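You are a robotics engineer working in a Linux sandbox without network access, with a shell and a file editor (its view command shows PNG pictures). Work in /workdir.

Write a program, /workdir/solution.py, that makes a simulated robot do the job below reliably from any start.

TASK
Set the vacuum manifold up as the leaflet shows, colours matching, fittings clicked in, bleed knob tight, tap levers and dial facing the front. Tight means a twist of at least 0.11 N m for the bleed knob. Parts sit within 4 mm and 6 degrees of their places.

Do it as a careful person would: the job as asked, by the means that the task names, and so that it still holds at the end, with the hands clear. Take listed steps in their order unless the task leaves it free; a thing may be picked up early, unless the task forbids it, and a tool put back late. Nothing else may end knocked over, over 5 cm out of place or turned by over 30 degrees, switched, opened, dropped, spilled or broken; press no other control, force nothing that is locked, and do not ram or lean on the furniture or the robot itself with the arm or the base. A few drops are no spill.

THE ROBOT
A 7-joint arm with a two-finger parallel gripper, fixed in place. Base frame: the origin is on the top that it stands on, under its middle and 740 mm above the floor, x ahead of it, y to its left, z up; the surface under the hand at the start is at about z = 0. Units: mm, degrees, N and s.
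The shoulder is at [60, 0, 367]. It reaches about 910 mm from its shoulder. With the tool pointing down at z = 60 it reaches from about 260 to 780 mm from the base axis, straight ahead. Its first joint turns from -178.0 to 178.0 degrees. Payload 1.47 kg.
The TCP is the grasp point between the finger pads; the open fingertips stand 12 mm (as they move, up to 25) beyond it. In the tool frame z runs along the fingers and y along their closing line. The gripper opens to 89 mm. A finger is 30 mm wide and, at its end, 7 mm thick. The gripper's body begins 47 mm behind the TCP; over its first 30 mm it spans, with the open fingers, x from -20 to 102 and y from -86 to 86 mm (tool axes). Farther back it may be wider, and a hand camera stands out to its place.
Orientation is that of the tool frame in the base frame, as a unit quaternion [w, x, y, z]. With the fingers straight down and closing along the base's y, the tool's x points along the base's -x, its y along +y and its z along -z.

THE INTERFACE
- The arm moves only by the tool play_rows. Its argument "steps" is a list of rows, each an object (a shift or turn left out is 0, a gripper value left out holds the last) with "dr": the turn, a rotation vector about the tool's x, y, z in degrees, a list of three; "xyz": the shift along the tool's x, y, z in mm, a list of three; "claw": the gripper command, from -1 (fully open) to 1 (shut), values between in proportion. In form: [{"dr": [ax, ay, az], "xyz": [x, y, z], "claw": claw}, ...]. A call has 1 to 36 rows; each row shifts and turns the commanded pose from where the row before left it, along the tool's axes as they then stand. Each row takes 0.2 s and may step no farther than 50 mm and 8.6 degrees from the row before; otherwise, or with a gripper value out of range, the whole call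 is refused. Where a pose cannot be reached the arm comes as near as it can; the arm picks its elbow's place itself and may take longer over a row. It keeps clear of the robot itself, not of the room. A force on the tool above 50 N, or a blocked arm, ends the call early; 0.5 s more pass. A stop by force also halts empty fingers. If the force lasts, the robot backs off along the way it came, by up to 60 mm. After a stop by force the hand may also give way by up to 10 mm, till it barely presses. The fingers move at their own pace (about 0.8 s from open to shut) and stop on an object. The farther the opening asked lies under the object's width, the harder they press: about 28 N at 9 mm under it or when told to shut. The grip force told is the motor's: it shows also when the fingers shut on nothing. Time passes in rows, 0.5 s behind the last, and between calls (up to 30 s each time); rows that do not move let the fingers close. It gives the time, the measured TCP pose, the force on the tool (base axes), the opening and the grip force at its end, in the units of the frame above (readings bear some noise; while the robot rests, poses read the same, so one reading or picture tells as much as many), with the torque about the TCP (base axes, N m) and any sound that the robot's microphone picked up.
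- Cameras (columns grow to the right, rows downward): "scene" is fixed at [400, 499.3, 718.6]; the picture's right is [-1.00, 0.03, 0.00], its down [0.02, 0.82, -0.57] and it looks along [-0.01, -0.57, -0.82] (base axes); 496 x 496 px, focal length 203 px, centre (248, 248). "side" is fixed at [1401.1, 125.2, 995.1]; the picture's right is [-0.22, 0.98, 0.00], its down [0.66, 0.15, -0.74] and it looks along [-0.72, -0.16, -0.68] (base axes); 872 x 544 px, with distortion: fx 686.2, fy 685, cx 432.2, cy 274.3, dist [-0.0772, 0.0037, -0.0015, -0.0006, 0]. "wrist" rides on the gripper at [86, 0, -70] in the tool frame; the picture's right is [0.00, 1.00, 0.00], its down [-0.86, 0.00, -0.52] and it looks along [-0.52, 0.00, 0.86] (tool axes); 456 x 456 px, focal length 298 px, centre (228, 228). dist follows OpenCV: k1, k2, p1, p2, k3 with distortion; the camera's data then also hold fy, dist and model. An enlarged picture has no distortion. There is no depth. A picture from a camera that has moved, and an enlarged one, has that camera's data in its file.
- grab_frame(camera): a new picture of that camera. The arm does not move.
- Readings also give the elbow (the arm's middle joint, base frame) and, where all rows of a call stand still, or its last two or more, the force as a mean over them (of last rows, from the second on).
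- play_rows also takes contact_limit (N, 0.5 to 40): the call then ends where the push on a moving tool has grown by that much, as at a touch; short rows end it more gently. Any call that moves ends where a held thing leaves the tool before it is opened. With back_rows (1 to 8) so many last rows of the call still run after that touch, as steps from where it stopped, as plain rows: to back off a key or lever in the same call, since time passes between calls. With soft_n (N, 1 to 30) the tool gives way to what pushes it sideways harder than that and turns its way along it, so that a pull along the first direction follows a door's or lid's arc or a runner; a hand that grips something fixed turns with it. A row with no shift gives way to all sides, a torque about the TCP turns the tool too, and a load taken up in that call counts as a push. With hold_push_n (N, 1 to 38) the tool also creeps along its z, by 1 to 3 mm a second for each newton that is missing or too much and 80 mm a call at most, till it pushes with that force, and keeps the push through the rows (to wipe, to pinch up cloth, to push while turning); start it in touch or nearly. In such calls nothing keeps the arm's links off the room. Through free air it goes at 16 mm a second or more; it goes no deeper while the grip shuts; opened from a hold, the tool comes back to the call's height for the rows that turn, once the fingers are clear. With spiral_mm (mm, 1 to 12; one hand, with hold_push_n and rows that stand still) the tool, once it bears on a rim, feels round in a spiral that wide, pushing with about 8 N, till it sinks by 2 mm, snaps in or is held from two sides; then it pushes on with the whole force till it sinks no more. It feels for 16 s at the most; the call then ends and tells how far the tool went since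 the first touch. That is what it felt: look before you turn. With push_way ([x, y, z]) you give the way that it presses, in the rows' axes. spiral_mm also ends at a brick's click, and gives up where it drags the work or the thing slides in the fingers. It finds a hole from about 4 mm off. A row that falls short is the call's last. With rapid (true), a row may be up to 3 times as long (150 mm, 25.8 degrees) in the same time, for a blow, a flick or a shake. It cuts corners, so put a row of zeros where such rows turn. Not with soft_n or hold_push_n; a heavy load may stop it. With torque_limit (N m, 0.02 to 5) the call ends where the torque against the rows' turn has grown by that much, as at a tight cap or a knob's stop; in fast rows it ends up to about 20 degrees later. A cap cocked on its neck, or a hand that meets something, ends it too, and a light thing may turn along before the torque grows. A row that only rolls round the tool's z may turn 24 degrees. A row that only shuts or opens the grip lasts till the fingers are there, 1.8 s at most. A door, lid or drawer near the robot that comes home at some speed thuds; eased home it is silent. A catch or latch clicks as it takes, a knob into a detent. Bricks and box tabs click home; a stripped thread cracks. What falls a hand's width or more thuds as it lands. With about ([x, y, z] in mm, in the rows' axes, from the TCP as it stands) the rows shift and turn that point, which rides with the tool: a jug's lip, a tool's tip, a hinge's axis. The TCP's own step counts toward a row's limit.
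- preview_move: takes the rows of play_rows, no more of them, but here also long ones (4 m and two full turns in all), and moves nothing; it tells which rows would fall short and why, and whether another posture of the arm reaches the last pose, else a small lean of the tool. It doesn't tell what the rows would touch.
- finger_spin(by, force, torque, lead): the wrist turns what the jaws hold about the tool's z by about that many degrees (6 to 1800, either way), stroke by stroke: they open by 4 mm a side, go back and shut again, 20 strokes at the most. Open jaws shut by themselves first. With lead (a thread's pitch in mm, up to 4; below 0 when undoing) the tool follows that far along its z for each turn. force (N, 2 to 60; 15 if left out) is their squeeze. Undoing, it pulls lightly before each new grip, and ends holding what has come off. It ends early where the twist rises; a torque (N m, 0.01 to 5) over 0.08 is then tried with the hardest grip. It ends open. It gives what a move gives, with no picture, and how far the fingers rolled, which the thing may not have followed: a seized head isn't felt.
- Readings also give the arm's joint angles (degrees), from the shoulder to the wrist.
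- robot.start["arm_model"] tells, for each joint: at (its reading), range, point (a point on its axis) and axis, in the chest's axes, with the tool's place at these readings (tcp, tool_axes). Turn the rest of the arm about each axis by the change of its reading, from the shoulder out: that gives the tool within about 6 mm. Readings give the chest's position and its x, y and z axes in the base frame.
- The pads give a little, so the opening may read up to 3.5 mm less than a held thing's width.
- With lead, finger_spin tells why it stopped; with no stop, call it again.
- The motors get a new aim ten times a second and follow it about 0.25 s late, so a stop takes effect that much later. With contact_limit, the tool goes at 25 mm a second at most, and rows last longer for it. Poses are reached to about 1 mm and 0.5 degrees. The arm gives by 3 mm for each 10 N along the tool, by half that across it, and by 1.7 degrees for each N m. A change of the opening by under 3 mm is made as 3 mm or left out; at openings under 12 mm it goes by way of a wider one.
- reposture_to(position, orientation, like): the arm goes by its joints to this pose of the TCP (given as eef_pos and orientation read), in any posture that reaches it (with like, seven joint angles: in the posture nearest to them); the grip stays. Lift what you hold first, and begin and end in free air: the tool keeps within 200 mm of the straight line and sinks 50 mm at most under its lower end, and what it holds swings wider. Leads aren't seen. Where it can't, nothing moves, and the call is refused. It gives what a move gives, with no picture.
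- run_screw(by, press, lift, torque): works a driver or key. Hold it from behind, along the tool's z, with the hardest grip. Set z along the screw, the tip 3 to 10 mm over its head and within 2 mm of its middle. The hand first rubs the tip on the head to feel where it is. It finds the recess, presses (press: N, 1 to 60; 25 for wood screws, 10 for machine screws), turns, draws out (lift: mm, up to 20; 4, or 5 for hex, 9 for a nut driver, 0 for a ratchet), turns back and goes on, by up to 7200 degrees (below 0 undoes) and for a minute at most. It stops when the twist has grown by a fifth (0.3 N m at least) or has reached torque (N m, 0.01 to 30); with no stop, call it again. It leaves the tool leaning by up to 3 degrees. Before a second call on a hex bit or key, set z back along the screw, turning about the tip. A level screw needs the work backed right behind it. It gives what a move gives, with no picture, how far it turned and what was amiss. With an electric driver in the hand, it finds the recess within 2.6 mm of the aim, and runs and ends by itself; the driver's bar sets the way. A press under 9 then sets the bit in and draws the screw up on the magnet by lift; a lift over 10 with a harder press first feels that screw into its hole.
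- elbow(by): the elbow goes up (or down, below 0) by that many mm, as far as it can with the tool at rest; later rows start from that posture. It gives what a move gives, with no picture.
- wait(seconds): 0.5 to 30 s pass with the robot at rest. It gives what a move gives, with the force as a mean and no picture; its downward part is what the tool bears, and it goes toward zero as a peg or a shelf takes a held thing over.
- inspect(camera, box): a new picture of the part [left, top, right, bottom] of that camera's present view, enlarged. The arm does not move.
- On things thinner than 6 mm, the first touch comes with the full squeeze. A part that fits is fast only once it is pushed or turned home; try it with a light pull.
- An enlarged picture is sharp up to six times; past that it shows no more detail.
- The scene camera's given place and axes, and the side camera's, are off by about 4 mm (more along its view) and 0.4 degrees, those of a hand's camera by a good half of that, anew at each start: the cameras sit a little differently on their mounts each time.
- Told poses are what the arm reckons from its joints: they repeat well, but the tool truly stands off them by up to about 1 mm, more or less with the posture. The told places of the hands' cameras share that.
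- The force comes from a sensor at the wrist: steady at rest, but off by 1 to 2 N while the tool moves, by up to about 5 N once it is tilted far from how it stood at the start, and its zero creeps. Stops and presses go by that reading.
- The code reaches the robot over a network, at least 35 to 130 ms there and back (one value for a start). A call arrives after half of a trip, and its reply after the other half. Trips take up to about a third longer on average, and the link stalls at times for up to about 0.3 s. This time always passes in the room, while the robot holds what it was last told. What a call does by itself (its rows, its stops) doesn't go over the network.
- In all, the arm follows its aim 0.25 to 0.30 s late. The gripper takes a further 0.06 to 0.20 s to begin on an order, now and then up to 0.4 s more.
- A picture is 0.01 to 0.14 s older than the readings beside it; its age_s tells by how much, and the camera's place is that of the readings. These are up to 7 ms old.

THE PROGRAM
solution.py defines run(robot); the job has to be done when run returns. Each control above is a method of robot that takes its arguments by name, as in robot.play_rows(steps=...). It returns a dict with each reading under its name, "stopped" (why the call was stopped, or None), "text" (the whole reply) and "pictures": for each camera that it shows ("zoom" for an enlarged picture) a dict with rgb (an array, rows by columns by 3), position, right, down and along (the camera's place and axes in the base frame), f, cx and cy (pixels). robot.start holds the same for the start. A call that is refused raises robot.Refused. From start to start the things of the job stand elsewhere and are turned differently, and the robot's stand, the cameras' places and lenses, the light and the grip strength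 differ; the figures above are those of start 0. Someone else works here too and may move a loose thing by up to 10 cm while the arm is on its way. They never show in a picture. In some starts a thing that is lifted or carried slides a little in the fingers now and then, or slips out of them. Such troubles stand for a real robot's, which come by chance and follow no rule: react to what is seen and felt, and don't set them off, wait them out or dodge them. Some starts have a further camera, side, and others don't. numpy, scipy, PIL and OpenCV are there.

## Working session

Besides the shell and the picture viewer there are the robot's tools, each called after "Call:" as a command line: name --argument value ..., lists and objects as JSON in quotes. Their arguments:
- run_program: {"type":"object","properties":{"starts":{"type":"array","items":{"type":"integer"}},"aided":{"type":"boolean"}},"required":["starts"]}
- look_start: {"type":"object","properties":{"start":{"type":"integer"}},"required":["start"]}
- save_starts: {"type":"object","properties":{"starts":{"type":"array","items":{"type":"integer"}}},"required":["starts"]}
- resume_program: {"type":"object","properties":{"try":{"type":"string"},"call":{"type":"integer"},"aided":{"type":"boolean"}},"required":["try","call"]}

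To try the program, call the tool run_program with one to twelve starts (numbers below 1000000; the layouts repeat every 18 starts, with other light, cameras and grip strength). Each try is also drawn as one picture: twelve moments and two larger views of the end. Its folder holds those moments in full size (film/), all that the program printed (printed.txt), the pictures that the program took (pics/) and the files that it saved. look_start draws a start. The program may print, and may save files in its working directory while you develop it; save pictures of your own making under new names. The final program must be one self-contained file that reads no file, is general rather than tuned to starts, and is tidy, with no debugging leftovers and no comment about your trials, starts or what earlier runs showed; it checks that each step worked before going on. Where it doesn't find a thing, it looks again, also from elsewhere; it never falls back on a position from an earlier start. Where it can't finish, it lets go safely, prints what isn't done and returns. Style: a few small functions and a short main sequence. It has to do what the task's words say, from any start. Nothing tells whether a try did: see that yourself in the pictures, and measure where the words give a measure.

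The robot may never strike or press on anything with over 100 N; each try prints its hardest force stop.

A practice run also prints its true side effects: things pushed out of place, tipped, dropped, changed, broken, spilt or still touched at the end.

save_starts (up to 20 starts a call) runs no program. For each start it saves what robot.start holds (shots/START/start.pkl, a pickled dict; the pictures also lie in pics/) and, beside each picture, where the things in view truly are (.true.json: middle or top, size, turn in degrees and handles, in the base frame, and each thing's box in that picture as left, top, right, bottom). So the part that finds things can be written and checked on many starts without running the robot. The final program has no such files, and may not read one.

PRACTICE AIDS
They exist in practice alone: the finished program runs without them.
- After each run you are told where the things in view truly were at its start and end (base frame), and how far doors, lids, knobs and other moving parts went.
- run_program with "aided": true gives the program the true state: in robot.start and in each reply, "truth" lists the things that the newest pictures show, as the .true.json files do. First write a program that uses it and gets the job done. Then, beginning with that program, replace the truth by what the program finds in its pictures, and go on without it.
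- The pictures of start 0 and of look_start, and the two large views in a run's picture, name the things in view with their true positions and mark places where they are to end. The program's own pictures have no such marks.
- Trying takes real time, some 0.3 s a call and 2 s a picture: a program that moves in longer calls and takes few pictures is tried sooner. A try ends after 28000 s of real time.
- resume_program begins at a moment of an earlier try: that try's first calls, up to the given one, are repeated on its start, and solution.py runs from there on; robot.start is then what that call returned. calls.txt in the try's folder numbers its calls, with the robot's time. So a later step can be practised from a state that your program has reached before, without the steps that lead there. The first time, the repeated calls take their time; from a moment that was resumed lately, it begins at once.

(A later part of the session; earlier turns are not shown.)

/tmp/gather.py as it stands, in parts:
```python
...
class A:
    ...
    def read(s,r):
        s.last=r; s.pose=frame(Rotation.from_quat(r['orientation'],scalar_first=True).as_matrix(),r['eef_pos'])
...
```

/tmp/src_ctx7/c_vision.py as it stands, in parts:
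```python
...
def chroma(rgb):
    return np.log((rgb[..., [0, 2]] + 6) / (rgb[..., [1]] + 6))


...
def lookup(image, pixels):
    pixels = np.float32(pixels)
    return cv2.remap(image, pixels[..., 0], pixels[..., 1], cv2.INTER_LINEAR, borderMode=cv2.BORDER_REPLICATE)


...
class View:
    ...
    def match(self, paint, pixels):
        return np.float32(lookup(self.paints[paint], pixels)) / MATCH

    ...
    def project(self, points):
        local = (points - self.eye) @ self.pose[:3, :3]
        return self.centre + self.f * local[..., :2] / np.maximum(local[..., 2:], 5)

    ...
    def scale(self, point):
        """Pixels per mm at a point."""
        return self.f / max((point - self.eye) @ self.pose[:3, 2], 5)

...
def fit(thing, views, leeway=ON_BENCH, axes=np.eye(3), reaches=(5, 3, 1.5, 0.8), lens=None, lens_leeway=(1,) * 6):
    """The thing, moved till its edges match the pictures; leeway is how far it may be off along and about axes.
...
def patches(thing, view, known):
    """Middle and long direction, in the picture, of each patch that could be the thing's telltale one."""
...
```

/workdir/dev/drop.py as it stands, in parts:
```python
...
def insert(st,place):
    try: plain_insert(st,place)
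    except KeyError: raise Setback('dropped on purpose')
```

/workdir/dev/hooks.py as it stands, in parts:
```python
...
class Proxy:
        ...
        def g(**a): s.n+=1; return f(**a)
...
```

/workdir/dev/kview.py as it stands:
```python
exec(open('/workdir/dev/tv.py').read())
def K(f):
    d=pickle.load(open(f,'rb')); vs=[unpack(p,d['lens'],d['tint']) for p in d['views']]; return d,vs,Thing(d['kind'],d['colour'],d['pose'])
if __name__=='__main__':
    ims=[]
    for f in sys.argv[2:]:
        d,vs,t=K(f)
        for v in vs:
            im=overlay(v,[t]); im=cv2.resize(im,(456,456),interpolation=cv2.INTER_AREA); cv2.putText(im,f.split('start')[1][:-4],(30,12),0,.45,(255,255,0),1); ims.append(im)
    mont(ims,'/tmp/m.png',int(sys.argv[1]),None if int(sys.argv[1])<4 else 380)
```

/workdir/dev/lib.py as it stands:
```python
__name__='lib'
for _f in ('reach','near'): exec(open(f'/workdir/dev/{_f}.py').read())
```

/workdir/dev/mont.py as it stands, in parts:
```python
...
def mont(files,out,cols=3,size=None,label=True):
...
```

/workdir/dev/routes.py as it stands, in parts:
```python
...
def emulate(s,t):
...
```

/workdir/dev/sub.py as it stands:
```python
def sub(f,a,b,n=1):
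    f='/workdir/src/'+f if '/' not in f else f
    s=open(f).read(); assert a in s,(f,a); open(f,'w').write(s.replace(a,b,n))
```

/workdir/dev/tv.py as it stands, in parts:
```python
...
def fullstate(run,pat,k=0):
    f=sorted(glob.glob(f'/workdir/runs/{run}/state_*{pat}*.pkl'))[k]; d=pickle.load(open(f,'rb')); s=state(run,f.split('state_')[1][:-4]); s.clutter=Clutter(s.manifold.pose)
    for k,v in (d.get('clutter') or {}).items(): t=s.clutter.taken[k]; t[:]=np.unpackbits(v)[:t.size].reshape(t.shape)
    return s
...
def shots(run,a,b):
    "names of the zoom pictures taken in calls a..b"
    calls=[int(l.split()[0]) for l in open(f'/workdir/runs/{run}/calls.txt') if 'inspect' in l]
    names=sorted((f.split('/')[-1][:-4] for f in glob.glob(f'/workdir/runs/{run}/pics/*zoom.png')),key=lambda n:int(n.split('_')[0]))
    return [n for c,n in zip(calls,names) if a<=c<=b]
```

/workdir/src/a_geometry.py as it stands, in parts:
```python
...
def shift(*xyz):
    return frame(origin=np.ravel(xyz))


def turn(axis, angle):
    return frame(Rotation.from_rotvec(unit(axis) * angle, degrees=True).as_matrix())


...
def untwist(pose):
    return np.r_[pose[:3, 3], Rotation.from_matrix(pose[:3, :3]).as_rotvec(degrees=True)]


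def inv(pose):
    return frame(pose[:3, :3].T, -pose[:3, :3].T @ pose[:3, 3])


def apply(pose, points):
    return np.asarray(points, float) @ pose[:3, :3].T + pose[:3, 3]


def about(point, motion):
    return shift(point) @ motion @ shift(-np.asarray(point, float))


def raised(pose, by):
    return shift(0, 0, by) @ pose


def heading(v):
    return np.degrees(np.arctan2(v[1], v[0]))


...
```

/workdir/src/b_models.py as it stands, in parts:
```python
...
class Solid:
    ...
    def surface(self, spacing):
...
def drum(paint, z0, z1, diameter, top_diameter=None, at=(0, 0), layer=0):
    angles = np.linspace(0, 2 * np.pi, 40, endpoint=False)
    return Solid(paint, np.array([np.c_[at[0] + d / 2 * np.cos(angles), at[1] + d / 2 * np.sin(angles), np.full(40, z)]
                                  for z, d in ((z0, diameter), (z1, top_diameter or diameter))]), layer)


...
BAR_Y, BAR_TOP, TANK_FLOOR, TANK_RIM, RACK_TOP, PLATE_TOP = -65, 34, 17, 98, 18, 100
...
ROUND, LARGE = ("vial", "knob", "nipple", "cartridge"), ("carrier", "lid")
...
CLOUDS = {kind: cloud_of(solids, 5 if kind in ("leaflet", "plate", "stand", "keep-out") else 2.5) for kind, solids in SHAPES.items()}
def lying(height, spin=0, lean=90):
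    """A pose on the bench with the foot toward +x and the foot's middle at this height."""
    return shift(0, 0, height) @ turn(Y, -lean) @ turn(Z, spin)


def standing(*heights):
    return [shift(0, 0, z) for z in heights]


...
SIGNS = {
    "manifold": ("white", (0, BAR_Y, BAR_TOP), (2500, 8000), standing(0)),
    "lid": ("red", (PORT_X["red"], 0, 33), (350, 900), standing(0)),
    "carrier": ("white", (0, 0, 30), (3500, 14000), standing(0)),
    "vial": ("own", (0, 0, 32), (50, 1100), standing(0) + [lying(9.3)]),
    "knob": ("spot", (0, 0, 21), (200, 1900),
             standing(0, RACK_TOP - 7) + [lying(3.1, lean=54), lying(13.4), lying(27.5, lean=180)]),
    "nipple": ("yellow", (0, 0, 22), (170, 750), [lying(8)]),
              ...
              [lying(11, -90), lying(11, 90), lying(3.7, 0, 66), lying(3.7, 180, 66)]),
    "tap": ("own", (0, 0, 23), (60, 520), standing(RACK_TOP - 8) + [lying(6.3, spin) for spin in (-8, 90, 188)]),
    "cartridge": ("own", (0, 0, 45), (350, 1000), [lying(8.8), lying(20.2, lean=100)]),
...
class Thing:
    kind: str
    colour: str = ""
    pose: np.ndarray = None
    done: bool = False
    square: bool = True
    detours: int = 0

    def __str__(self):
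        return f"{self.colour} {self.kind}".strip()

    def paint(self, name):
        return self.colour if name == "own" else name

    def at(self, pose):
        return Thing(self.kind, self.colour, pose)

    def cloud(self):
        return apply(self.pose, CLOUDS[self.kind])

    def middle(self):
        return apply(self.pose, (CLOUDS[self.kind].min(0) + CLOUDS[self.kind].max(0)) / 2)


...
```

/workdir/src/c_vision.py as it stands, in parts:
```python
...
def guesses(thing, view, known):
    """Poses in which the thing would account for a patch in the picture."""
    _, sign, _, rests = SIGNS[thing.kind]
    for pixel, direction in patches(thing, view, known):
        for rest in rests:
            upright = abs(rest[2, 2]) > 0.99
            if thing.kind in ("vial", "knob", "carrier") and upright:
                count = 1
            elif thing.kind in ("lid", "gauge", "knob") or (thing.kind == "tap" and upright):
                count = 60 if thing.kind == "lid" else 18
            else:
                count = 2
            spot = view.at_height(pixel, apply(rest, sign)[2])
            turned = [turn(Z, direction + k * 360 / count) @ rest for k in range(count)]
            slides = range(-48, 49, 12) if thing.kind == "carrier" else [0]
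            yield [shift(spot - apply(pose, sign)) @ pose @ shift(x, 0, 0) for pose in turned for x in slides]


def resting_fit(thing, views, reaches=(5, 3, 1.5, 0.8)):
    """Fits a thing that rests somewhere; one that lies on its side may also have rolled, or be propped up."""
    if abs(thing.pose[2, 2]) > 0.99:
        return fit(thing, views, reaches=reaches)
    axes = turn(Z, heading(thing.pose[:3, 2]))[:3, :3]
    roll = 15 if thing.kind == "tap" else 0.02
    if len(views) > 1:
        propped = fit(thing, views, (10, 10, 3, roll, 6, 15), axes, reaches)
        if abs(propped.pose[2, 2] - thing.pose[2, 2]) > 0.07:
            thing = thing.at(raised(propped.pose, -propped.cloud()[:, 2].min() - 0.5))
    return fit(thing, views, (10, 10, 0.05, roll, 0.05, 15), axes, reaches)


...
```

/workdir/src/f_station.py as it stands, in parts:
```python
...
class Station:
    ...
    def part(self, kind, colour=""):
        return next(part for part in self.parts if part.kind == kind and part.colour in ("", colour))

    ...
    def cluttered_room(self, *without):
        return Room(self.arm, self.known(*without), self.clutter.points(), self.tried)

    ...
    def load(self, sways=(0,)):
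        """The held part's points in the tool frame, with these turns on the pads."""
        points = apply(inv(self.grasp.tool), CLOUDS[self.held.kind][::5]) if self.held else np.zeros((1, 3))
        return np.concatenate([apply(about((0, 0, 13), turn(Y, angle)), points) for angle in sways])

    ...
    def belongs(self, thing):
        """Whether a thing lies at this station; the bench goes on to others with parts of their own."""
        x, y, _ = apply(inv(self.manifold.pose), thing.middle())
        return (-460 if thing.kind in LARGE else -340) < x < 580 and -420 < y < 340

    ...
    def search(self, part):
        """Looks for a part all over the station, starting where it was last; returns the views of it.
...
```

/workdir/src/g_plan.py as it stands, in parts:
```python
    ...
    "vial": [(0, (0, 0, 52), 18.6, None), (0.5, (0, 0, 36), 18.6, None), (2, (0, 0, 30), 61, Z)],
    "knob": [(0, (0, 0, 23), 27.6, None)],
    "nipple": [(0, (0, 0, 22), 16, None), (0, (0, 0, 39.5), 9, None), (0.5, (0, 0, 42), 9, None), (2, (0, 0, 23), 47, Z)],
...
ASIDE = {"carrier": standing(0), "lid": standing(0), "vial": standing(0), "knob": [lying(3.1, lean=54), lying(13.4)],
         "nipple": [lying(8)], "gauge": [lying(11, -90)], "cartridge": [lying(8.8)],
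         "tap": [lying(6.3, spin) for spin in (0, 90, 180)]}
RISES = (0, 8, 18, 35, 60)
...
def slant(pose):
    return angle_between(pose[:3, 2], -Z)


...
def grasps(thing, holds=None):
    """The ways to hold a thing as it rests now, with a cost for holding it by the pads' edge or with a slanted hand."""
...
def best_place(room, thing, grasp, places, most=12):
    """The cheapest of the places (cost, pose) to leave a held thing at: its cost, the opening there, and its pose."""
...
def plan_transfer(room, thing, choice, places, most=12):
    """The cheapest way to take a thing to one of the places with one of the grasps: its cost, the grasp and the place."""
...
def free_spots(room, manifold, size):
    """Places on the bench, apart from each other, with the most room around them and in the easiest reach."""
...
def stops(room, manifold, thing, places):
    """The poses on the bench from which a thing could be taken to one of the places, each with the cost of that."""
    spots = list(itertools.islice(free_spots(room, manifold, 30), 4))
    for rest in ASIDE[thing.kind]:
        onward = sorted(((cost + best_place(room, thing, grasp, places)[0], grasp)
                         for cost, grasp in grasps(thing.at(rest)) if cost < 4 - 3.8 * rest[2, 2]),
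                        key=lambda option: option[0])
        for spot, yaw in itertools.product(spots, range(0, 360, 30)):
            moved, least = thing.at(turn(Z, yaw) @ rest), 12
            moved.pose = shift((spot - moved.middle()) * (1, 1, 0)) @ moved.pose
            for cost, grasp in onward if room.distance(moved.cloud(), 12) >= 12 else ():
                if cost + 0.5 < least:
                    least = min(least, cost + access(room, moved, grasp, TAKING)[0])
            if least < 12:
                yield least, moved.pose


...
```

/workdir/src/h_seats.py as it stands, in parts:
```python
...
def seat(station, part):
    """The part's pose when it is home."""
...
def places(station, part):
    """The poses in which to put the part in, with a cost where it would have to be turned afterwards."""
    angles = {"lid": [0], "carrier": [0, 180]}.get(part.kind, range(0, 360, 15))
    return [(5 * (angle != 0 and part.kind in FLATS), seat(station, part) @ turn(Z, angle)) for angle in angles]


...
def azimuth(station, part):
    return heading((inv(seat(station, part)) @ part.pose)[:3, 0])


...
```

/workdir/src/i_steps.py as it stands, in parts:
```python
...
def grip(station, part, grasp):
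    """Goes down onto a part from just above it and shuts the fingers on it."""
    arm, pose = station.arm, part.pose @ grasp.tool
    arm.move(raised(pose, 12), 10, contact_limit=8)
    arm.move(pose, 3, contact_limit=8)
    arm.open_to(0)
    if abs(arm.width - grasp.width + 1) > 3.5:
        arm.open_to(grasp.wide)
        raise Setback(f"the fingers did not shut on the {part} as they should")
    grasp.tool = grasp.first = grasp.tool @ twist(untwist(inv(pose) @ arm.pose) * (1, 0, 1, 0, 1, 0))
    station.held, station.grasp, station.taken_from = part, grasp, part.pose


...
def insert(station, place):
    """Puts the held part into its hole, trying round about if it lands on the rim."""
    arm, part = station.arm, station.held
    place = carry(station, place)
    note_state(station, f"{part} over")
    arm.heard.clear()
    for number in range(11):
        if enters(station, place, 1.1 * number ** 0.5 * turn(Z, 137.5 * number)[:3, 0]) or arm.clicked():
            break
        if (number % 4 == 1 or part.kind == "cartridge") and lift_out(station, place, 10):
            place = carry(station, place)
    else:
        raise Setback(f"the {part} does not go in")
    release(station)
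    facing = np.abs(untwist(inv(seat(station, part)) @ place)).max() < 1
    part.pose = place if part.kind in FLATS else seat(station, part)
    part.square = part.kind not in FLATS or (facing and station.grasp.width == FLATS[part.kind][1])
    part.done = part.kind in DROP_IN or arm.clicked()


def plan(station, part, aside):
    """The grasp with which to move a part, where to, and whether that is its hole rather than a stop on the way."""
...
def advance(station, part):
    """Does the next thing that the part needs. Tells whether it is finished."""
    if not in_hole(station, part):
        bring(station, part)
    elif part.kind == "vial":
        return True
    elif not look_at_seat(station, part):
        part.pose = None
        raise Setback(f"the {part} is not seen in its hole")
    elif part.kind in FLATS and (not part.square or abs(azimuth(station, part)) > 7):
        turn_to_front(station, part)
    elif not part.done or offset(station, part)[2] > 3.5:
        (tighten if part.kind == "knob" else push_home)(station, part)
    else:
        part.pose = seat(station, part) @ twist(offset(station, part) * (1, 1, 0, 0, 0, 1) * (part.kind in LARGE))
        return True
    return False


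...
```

View /tmp/m.png

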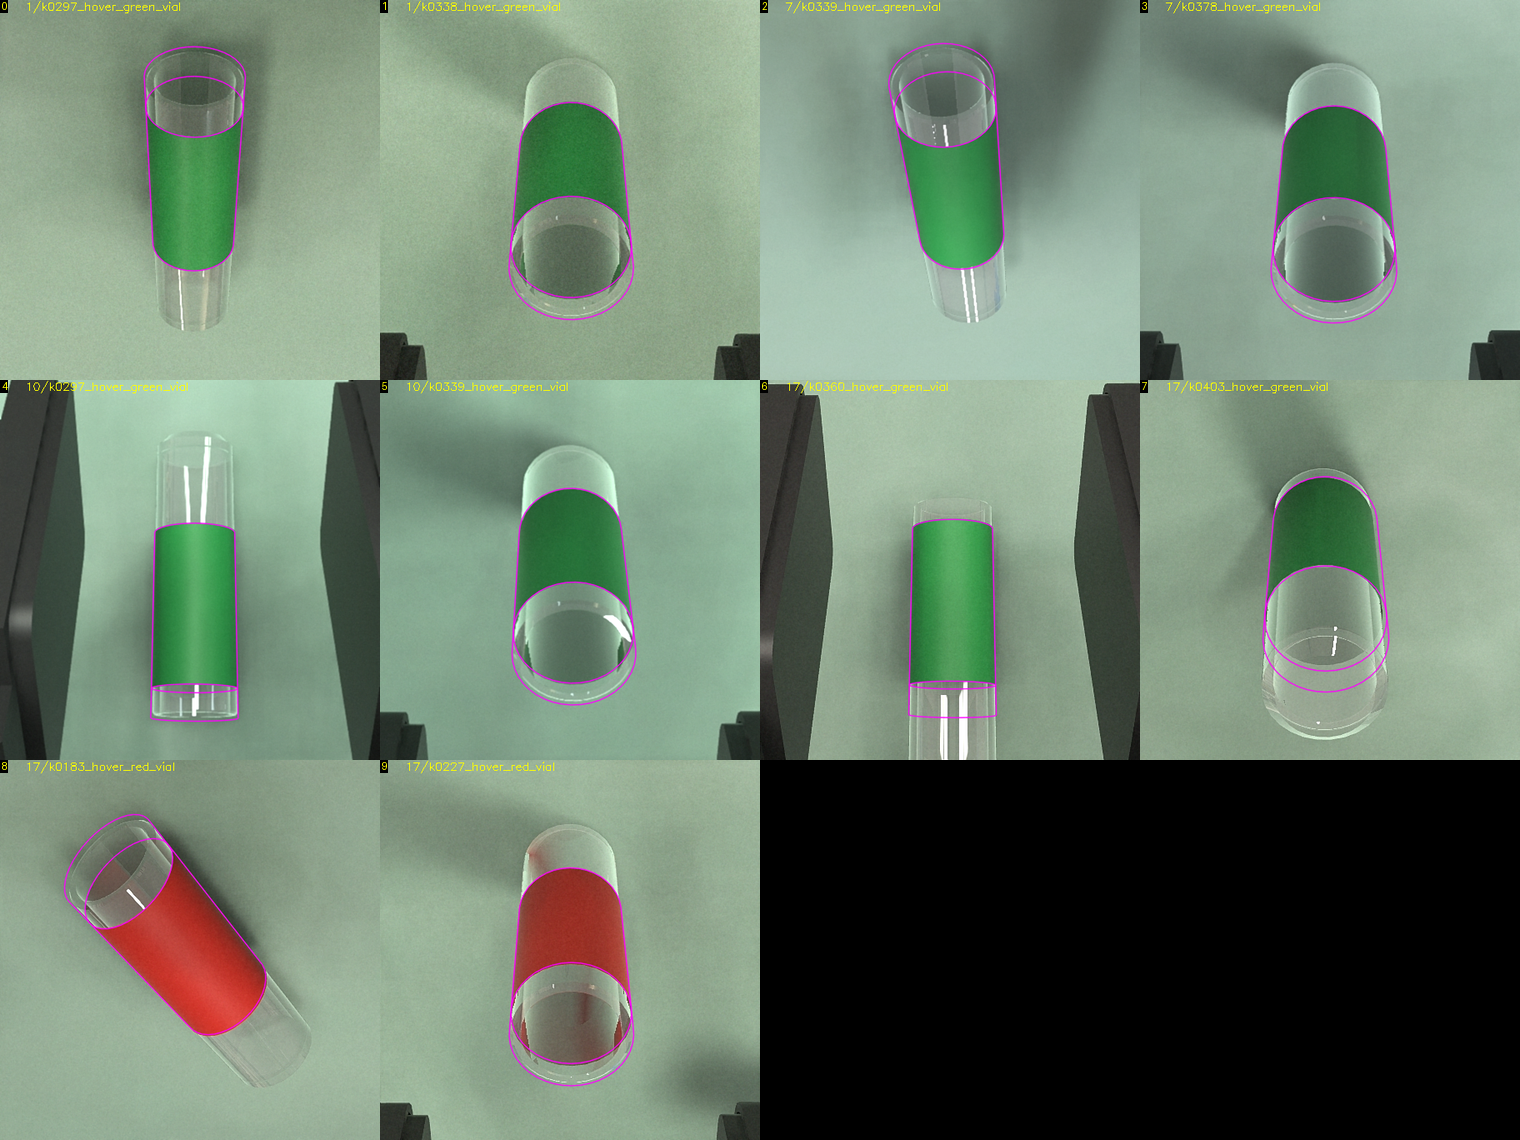

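```bash
cd /workdir; cat > /tmp/a4.py <<'E'
exec(open('/workdir/dev/lib.py').read())
run='041_start1'
s=fullstate(run,'yellow_tap'); k=s.part('tap','red'); print(k.pose.round(2)[:3], apply(inv(s.manifold.pose),k.middle()).round(), 'up',k.pose[2,:3].round(2))
why(s,k)
room,goals=s.cluttered_room(k),places(s,k)
print(plan_transfer(room,k,grasps(k),goals,40)[0])
S=list(stops(room,s.manifold,k,goals))
print([(round(c,1),p[2,:2].round().astype(int).tolist()) for c,p in S])
for f in sorted(glob.glob(f'runs/{run}/k*hover_red_tap*')):
    d,vs,t=K(f); print(f[-28:],t.pose[2,:3].round(2),apply(inv(s.manifold.pose),t.middle()).round(),round(heading((inv(s.manifold.pose)@t.pose)[:3,2])))
E
OMP_NUM_THREADS=1 python3 -u /tmp/a4.py; rm -f /tmp/m.png; OMP_NUM_THREADS=1 python3 dev/kview.py 4 runs/041_start1/k*hover_red_tap*
```

```text
[[  -0.     -1.     -0.    340.21]
 [  -0.      0.     -1.   -255.41]
 [   1.     -0.     -0.      4.81]] [ 134. -283.    5.] up [ 1. -0. -0.]
red tap [ 345. -273.    5.] r 395 axis vs radial -46 {('OK', 22): 28, ('OK', 12.6): 10, ('OK', 35.5): 42}
inf
[(np.float64(4.4), [1, 0]), (np.float64(4.3), [1, 0]), (np.float64(5.0), [1, 0]), (np.float64(4.4), [1, 0]), (np.float64(5.3), [1, 0]), (np.float64(4.4), [1, 0]), (np.float64(4.8), [1, 0]), (np.float64(4.4), [1, 0]), (np.float64(5.1), [1, 0]), (np.float64(5.3), [1, 0]), (np.float64(7.5), [1, 0]), (np.float64(7.7), [1, 0]), (np.float64(7.3), [0, -1]), (np.float64(6.7), [0, -1]), (np.float64(6.5), [0, -1]), (np.float64(6.4), [0, -1]), (np.float64(6.4), [0, -1]), (np.float64(6.4), [0, -1]), (np.float64(6.4), [0, -1]), (np.float64(6.5), [0, -1]), (np.float64(6.7), [0, -1]), (np.float64(7.3), [0, -1]), (np.float64(8.0), [0, -1]), (np.float64(9.9), [0, -1]), (np.float64(7.4), [0, -1]), (np.float64(6.8), [0, -1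]), (np.float64(6.5), [0, -1]), (np.float64(6.4), [0, -1]), (np.float64(6.4), [0, -1]), (np.float64(6.4), [0, -1]), (np.float64(6.4), [0, -1]), (np.float64(6.5), [0, -1]), (np.float64(11.2), [0, -1]), (np.float64(7.3), [0, -1]), (np.float64(11.7), [0, -1]), (np.float64(8.0), [0, -1]), (np.float64(8.2), [0, -1]), (np.float64(7.4), [0, -1]), (np.float64(7.0), [0, -1]), (np.float64(6.5), [0, -1]), (np.float64(6.7), [0, -1]), (np.float64(6.4), [0, -1]), (np.float64(6.4), [0, -1]), (np.float64(6.5), [0, -1]), (np.float64(6.7), [0, -1]), (np.float64(6.6), [0, -1]), (np.float64(6.4), [0, -1]), (np.float64(6.6), [0, -1]), (np.float64(6.4), [0, -1]), (np.float64(6.6), [0, -1]), (np.float64(7.2), [0, -1]), (np.float64(7.3), [0, -1]), (np.float64(9.3), [-1, 0]), (np.float64(4.7), [-1, 0]), (np.float64(4.6), [-1, 0]), (np.float64(5.1), [-1, 0]), (np.float64(4.7), [-1, 0]), (np.float64(5.4), [-1, 0]), (np.float64(4.7), [-1, 0]), (np.float64(5.1), [-1, 0]), (np.float64(4.7), [-1, 0]), (np.float64(5.2), [-1, 0]), (np.float64(5.4), [-1, 0]), (np.float64(7.5), [-1, 0]), (np.float64(7.7), [-1, 0])]
art1/k0955_hover_red_tap.pkl [ 0. -0.  1.] [270. -27.  28.] 104
art1/k0996_hover_red_tap.pkl [ 0.99 -0.12 -0.  ] [  20. -273.    4.] -35
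art1/k1037_hover_red_tap.pkl [ 0.99 -0.1  -0.  ] [ 135. -281.    5.] -46
art1/k1091_hover_red_tap.pkl [ 0.99 -0.1  -0.  ] [ 134. -282.    4.] -46
```

View /tmp/m.png

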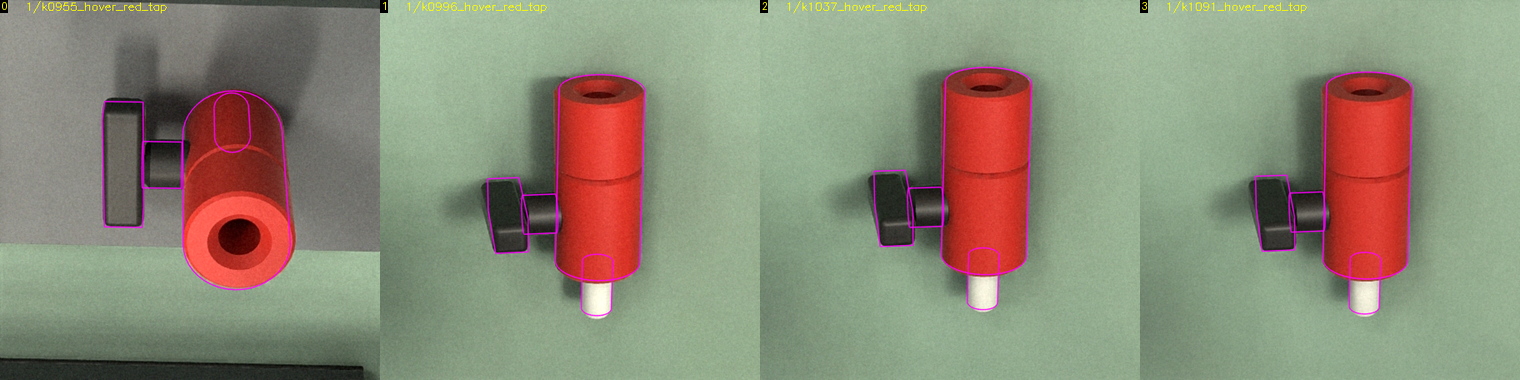

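```bash
cd /workdir; cat > /tmp/a5.py <<'E'
exec(open('/workdir/dev/lib.py').read())
for f in sorted(glob.glob(f'runs/04[01]_start*/k*hover_*_tap*')):
    d=pickle.load(open(f,'rb')); p=d['pose']
    if abs(p[2,2])<.9: print(f[5:],p[2].round(2))
E
OMP_NUM_THREADS=1 python3 -u /tmp/a5.py
```

```text
040_start1/k1085_hover_blue_tap.pkl [ 0.03 -1.    0.    6.31]
040_start1/k1124_hover_blue_tap.pkl [-0.01 -1.    0.01  6.13]
040_start11/k0820_hover_yellow_tap.pkl [ 1.    0.04 -0.01  6.15]
040_start11/k0861_hover_yellow_tap.pkl [ 1.    0.07 -0.    7.09]
040_start13/k1071_hover_blue_tap.pkl [1.  0.  0.  5.9]
040_start13/k1116_hover_blue_tap.pkl [0.99 0.11 0.   5.77]
040_start2/k1057_hover_blue_tap.pkl [1.   0.1  0.   6.54]
040_start8/k0943_hover_green_tap.pkl [ 0.23 -0.97 -0.    6.65]
040_start8/k0972_hover_green_tap.pkl [ 0.23 -0.97 -0.    6.56]
040_start8/k1013_hover_green_tap.pkl [ 1.   -0.06  0.    5.53]
040_start8/k1053_hover_green_tap.pkl [0.99 0.16 0.   6.05]
041_start1/k0996_hover_red_tap.pkl [ 0.99 -0.12 -0.    3.31]
041_start1/k1037_hover_red_tap.pkl [ 0.99 -0.1  -0.    4.22]
041_start1/k1091_hover_red_tap.pkl [ 0.99 -0.1  -0.    3.52]
041_start1/k1386_hover_blue_tap.pkl [ 0.01 -1.    0.    6.32]
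041_start1/k1429_hover_blue_tap.pkl [-0.02 -1.   -0.    6.33]
041_start10/k1585_hover_red_tap.pkl [-0.98 -0.18 -0.    4.43]
041_start10/k1621_hover_red_tap.pkl [-1.    0.04  0.02  6.26]
041_start10/k1918_hover_blue_tap.pkl [-0.99 -0.11 -0.    4.13]
041_start10/k1963_hover_blue_tap.pkl [-0.99  0.14 -0.    7.51]
041_start12/k0959_hover_red_tap.pkl [-0.99  0.15  0.    6.83]
041_start3/k1037_hover_blue_tap.pkl [ 1.   -0.05 -0.    5.89]
041_start3/k1076_hover_blue_tap.pkl [ 1.    0.08 -0.    6.99]
```

```bash
cd /workdir; python3 - <<'E'
import glob,re,collections
D=collections.defaultdict(list)
for f in sorted(glob.glob('/workdir/runs/0[34][01789]_start*/printed.txt')):
    if f.split('/')[-2][:3] not in ('038','039','040','041'): continue
    cur=None
    for l in open(f):
        m=re.match(r'(\w* ?\w+) #\d+ (direct|DETOUR)',l)
        if m: cur=m[1].split()[-1]
        elif l.startswith('    seen'): D[cur].append((float(re.search(r'lik ([\d.]+)',l)[1]),f.split('/')[-2][:3]+'_'+f.split('/')[-2][9:]))
for k,v in D.items(): print(k,len(v),[f'{a}({b})' for a,b in sorted(v) if .3<a<.66][:30])
E
grep -h "left the tool\|do not hold" -B6 runs/0{37,38,39,40,41}_start*/printed.txt | grep -v "^ *\. " | cut -c1-150 | head -70
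```

```text
carrier 22 []
lid 32 []
knob 42 []
nipple 49 []
gauge 104 ['0.37(041_10)', '0.38(041_10)', '0.38(041_10)', '0.39(041_10)', '0.4(041_10)', '0.4(041_10)', '0.42(041_10)', '0.42(041_10)', '0.42(041_10)', '0.59(040_1)', '0.6(040_1)', '0.6(040_1)', '0.61(040_1)', '0.61(040_1)', '0.61(040_1)', '0.61(041_1)', '0.63(040_1)', '0.64(038_4)', '0.65(040_14)', '0.65(041_15)']
tap 189 []
cartridge 146 ['0.63(040_8)', '0.63(040_9)']
vial 19 []
nipple #546 DETOUR slants 0 0 w 16 30 lik 0.93 at [30. 92.  8.]
    hover lik 0.90 shown 1.00
    held 0.37 SLID [-1.8  4.2 -0.1] 0.67
  host manifold [ 0.1  0.1 -0. ] lik 0.79 2
nipple #588 direct slants 45 45 w 9 23 lik 0.91 at [ 120. -236.    8.]
    hover lik 0.94 shown 1.00
Trying again: the hand was held up (stopped in row 7: the held thing left the tool; the commanded pose is now the measured one).
--
    seen [ 0.7  0.6  6.8  0.2 -1.2  0. ] lik 0.90 2
    tight after 48  F [ 1.2 -1.3  0.2] w 41.0 fingers rolled: 1.0 | strokes: 2 | stopped: the twist at the wrist rose to the torque asked for
    seen [ 0.2 -1.   0.6 -1.5  0.2  0. ] lik 0.72 2
  host manifold [-0.1 -0.2  0.2] lik 0.81 2
nipple #499 DETOUR slants 0 0 w 16 30  lik 0.91 at [  43. -201.    8.]
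    hover lik 0.92 shown 1.00
Trying again: the arm was held up (the held thing left the tool; the commanded pose is now the measured one).
--
    seen [-0.1 -1.4  7.5 -2.2 -0.2  0. ] lik 0.85 2
    tight after 48  F [-0.7  0.3  0.1] w 41.2 fingers rolled: 1.0 | strokes: 2 | stopped: the twist at the wrist rose to the torque asked for
    seen [-0.3 -1.3  1.1 -1.7  0.2  0. ] lik 0.73 2
  host manifold [ 0.  -0.6 -0.3] lik 0.81 2
nipple #497 direct slants 52 38 w 9 23  lik 0.89 at [   1. -200.    8.]
    hover lik 0.92 shown 1.00
Trying again: the hand was held up (stopped in row 3: the held thing left the tool; the commanded pose is now the measured one).
--
    pushed to 0.9 lean [-0.  0.  0.] SNAP
    seen [0.6 0.5 0.5 0.3 0.5 0.5] lik 0.82 2
  host lid [ 0.5 -0.2  0. ] lik 0.89 2
red cartridge #1095 DETOUR slants 0 0 w 17.4 31.4  lik 0.91 at [  87. -245.    9.]
    hover lik 0.93 shown 1.00
Trying again: the arm was held up (the held thing left the tool; the commanded pose is now the measured one).
--
DROPPED blue tap at [ 135. -280.   -0.] {'snap', 'thud'}
Trying again: dropped on purpose.
  (setback at #1002)
  host lid [ 0.1 -0.1 -0.1] lik 0.92 2
blue tap #1030 DETOUR slants 0 0 w 22 36  lik 0.87 at [  75. -178.    6.]
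    hover lik 0.82 shown 1.00
Trying again: the arm was held up (the held thing left the tool; the commanded pose is now the measured one).
```

```bash
cd /workdir; rm -rf /tmp/src_ctx8; cp -r src /tmp/src_ctx8; cat dev/sub.py
python3 - <<'E'
import sys; sys.path.insert(0,'dev')
from sub import sub
B,C,F,G,H,I=[f'src/{n}.py' for n in ('b_models','c_vision','f_station','g_plan','h_seats','i_steps')]
sub(B,'''standing(0, RACK_TOP - 7) + [lying(3.1, lean=54), lying(13.4), lying(27.5, lean=180)]),''','''standing(0, RACK_TOP - 7) + [lying(3.1, lean=54), lying(13.4)]),''')
sub(B,'''    "knob": ("spot", (0, 0, 21), (200, 1900),
             standing''','''    "knob": ("spot", (0, 0, 21), (200, 1900), standing''')
sub(B,'for spin in (-8, 90, 188)]','for spin in (0, 90, 180)]')
sub(B,'''    square: bool = True
''','''    square: bool = True
    handled: bool = False
''')
sub(B,'''        return Thing(self.kind, self.colour, pose)
''','''        return replace(self, pose=pose)

    def upright(self):
        """Whether it stands on its foot or on its head."""
        return abs(self.pose[2, 2]) > 0.99

    def rests(self):
        """The ways in which it may rest; a small part that has been in the hand may also have fallen on its head."""
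        upturned = [lying(CLOUDS[self.kind][:, 2].max(), lean=180)]
        return SIGNS[self.kind][3] + upturned * (self.handled and self.kind in (*ROUND, "tap"))
''')
sub(C,'''    _, sign, _, rests = SIGNS[thing.kind]
    for pixel, direction in patches(thing, view, known):
        for rest in rests:
            upright = abs(rest[2, 2]) > 0.99
            if thing.kind in ("vial", "knob", "carrier") and upright:''','''    sign = SIGNS[thing.kind][1]
    for pixel, direction in patches(thing, view, known):
        for rest in thing.rests():
            upright = thing.at(rest).upright()
            if thing.kind in (*ROUND, "carrier") and upright:''')
sub(C,'''    if abs(thing.pose[2, 2]) > 0.99:
        return fit(thing''','''    if thing.upright():
        return fit(thing''')
sub(C,'''    return fit(thing, views, (10, 10, 0.05, roll, 0.05, 15), axes, reaches)
''','''    rolled = fit(thing, views, (10, 10, 0.05, roll, 0.05, 15), axes, reaches).pose
    return thing.at(raised(rolled, (thing.pose - rolled)[2, 3]))
''')
sub(F,'(-460 if thing.kind in LARGE else -340)','(-460 if thing.kind in LARGE or thing.handled else -340)')
sub(G,'''    "knob": [(0, (0, 0, 23), 27.6, None)],''','''    "knob": [(0, (0, 0, 23), 27.6, None), (3, (0, 0, 17), 27.6, None)],''')
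sub(I,'''    station.held, station.grasp, station.taken_from = part, grasp, part.pose
''','''    station.held, station.grasp, station.taken_from, part.handled = part, grasp, part.pose, True
''')
sub(I,'''    facing = np.abs(untwist(inv(seat(station, part)) @ place)).max() < 1
''','''    facing = np.abs(untwist(inv(seat(station, part)) @ place)).max() < 1 and slant(place @ station.grasp.tool) < 12
''')
sub(I,'abs(azimuth(station, part)) > 7)','abs(azimuth(station, part)) > (7 if part.done else 5))')
sub(H,'> 0.42:','> 0.48:')
sub(G,'''    """The poses on the bench from which a thing could be taken to one of the places, each with the cost of that."""
    spots = list(itertools.islice(free_spots(room, manifold, 30), 4))
    for rest in ASIDE[thing.kind]:
        onward = sorted(((cost + best_place(room, thing, grasp, places)[0], grasp)
                         for cost, grasp in grasps(thing.at(rest)) if cost < 4 - 3.8 * rest[2, 2]),
                        key=lambda option: option[0])
        for spot, yaw in itertools.product(spots, range(0, 360, 30)):
            moved, least = thing.at(turn(Z, yaw) @ rest), 12
''','''    """The poses on the bench from which a thing could be taken to one of the places, each with the cost of that.

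    A thing that stands on its head is first let down on its side, anywhere.
    """
    spots, upturned = list(itertools.islice(free_spots(room, manifold, 30), 4)), thing.pose[2, 2] < -0.9
    for rest in [lying(24), lying(24, 180)] if upturned else ASIDE[thing.kind]:
        onward = sorted(((cost + best_place(room, thing, grasp, places)[0], grasp)
                         for cost, grasp in grasps(thing.at(rest)) if cost < 4 - 3.8 * rest[2, 2] and not upturned),
                        key=lambda option: option[0])
        for spot, yaw in itertools.product(spots, range(0, 360, 30)):
            moved, least = thing.at(turn(Z, yaw) @ rest), 0 if upturned else 12
''')
E
cat > /tmp/a6.py <<'E'
exec(open('/workdir/dev/routes.py').read())
for n in (1,15,17):
    s=fullstate(f'041_start{n}','nipple'); k=s.part('knob'); p=k.pose; T=time.time()
    print(n,'knob',emulate(s,k),round(time.time()-T))
    for kind in ('vial','nipple','tap','cartridge'):
        s=fullstate(f'041_start{n}','nipple' if kind!='vial' else 'red_vial'); t=s.part(kind,'red'); t.handled=True
        if kind=='cartridge': s.part('tap','red').pose=seat(s,s.part('tap','red'))
        t.pose=shift(p[:3,3]*(1,1,0))@turn(Z,40*n)@t.rests()[-1]; T=time.time()
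        print(n,kind,emulate(s,t),round(time.time()-T))
E
OMP_NUM_THREADS=1 python3 -u /tmp/a6.py
```

```text
def sub(f,a,b,n=1):
    f='/workdir/src/'+f if '/' not in f else f
    s=open(f).read(); assert a in s,(f,a); open(f,'w').write(s.replace(a,b,n))
1 knob ['det w28 38/52', 'w28 53/38'] 14
1 vial ['NONE'] 7
1 nipple ['det w16 45/45', 'w9 46/45'] 24
1 tap ['NONE'] 3
1 cartridge ['det w17 30/60', 'w17 38/52'] 18
15 knob ['det w28 60/30', 'w28 60/30'] 12
15 vial ['det w19 45/45', 'det w19 38/52', 'w19 0/0'] 35
15 nipple ['det w16 60/30', 'det w16 0/0', 'w9 52/38'] 35
15 tap ['NONE'] 2
15 cartridge ['det w17 60/30', 'w17 31/60'] 19
17 knob ['det w28 60/30', 'w28 60/30'] 13
17 vial ['det w19 45/45', 'det w19 45/45', 'w19 0/0'] 25
17 nipple ['det w16 45/45', 'w9 52/38'] 9
17 tap ['NONE'] 2
17 cartridge ['det w17 38/52', 'w17 45/45'] 14
```

```bash
cd /workdir; cat > /tmp/a7.py <<'E'
exec(open('/workdir/dev/routes.py').read())
s=fullstate(f'041_start15','nipple'); p=s.part('knob').pose
t=s.part('tap','red'); t.handled=True; t.pose=shift(p[:3,3]*(1,1,0))@t.rests()[-1]
why(s,t); print(Counter((g.width,round(slant(t.pose@g.tool))) for c,g in grasps(t)))
room=s.cluttered_room(t); S=list(stops(room,s.manifold,t,places(s,t))); print(len(S))
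print(plan_transfer(room,t,grasps(t),S,30)[0]); print(plan_transfer(room,t,grasps(t),places(s,t),30)[0])
print(plan(s,t,False))
E
OMP_NUM_THREADS=1 python3 -u /tmp/a7.py
```

```text
red tap [588.   0.  17.] r 528 axis vs radial 180 {('blocked', 22): 434, ('blocked', 12.6): 20, ('blocked', 14.6): 364, ('OK', 14.6): 86}
Counter({(22, 8): 80, (22, 15): 80, (14.6, 8): 80, (14.6, 15): 80, (22, 30): 64, (14.6, 30): 64, (14.6, 38): 64, (22, 38): 60, (14.6, 45): 58, (22, 45): 54, (22, 0): 40, (14.6, 0): 40, (14.6, 52): 32, (14.6, 60): 32, (22, 52): 28, (22, 60): 28, (12.6, 0): 12, (12.6, 8): 6, (12.6, 15): 2})
96
inf
inf
(None, None, True)
```

```bash
cd /workdir; sed -i "s/t.handled=True$/t.handled=True; s.part('knob').pose=None/" /tmp/a6.py; sed -i "s/for kind in ('vial','nipple','tap','cartridge')/for kind in ('vial','tap')/" /tmp/a6.py; OMP_NUM_THREADS=1 python3 -u /tmp/a6.py
cat > /tmp/a8.py <<'E'
exec(open('/workdir/dev/lib.py').read())
ims=[]
for run,col,n in (('041_start1','green',292),('041_start7','green',331),('041_start10','green',293),('041_start17','red',177),('041_start17','green',356)):
    s=fullstate(run,f'{col}_vial'); f=sorted(f for f in glob.glob(f'runs/{run}/k*hover_{col}_vial*') if int(f.split('/k')[1][:4])>n)[0]; d,hv,t=K(f)
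    if n==356: t.pose=t.pose@about((0,0,38),turn(X,180))
    vs=[pic(run,x,s.lens,s.tint) for x in shots(run,n-12,n)[-2:]]
    for v in vs+hv:
        a=chroma(cv2.GaussianBlur(v.rgb,(0,0),.7))-np.float32(s.tint); out=[]
        for z in ((4,19),(62,72)):
            P=apply(t.pose,drum('x',*z,10).surface(2)); q=v.project(P); out.append(np.median(lookup(a,q[None])[0],0).round(3))
        print(run,col,*out)
        u=v.project(t.middle()); r=int(50*v.scale(t.middle())); ims.append(cv2.resize(cv2.getRectSubPix(np.uint8(np.clip(v.rgb,0,255)),(2*r,2*r),tuple(u)),(250,250)))
mont(ims,'/tmp/m.png',6,250)
E
rm -f /tmp/m.png; OMP_NUM_THREADS=1 python3 -u /tmp/a8.py
```

```text
1 knob ['det w28 38/52', 'w28 53/38'] 21
1 vial ['NONE'] 7
1 tap ['det w22 38/52', 'w22 45/45'] 10
15 knob ['det w28 60/30', 'w28 60/30'] 16
15 vial ['det w19 45/45', 'det w19 38/52', 'w19 0/0'] 32
15 tap ['det w22 38/52', 'w22 60/30'] 9
17 knob ['det w28 60/30', 'w28 60/30'] 16
17 vial ['det w19 45/45', 'det w19 45/45', 'w19 0/0'] 36
17 tap ['det w22 38/52', 'w22 52/38'] 7
041_start1 green [0.1  0.04] [ 0.01 -0.01]
041_start1 green [0.05 0.02] [0.02 0.  ]
041_start1 green [0.04 0.01] [-0.01 -0.02]
041_start7 green [0.09 0.04] [ 0.01 -0.  ]
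041_start7 green [0.06 0.02] [-0.   -0.01]
041_start7 green [-0.31 -0.23] [ 0.   -0.01]
041_start10 green [0.09 0.06] [0. 0.]
041_start10 green [0.06 0.03] [0.02 0.01]
041_start10 green [0.05 0.03] [ 0.01 -0.  ]
041_start17 red [0.08 0.02] [ 0.02 -0.01]
041_start17 red [0.09 0.03] [0.02 0.  ]
041_start17 red [0.08 0.02] [ 0.01 -0.01]
041_start17 green [0.07 0.03] [0.01 0.  ]
041_start17 green [0.08 0.04] [ 0. -0.]
041_start17 green [0.08 0.03] [0. 0.]
```

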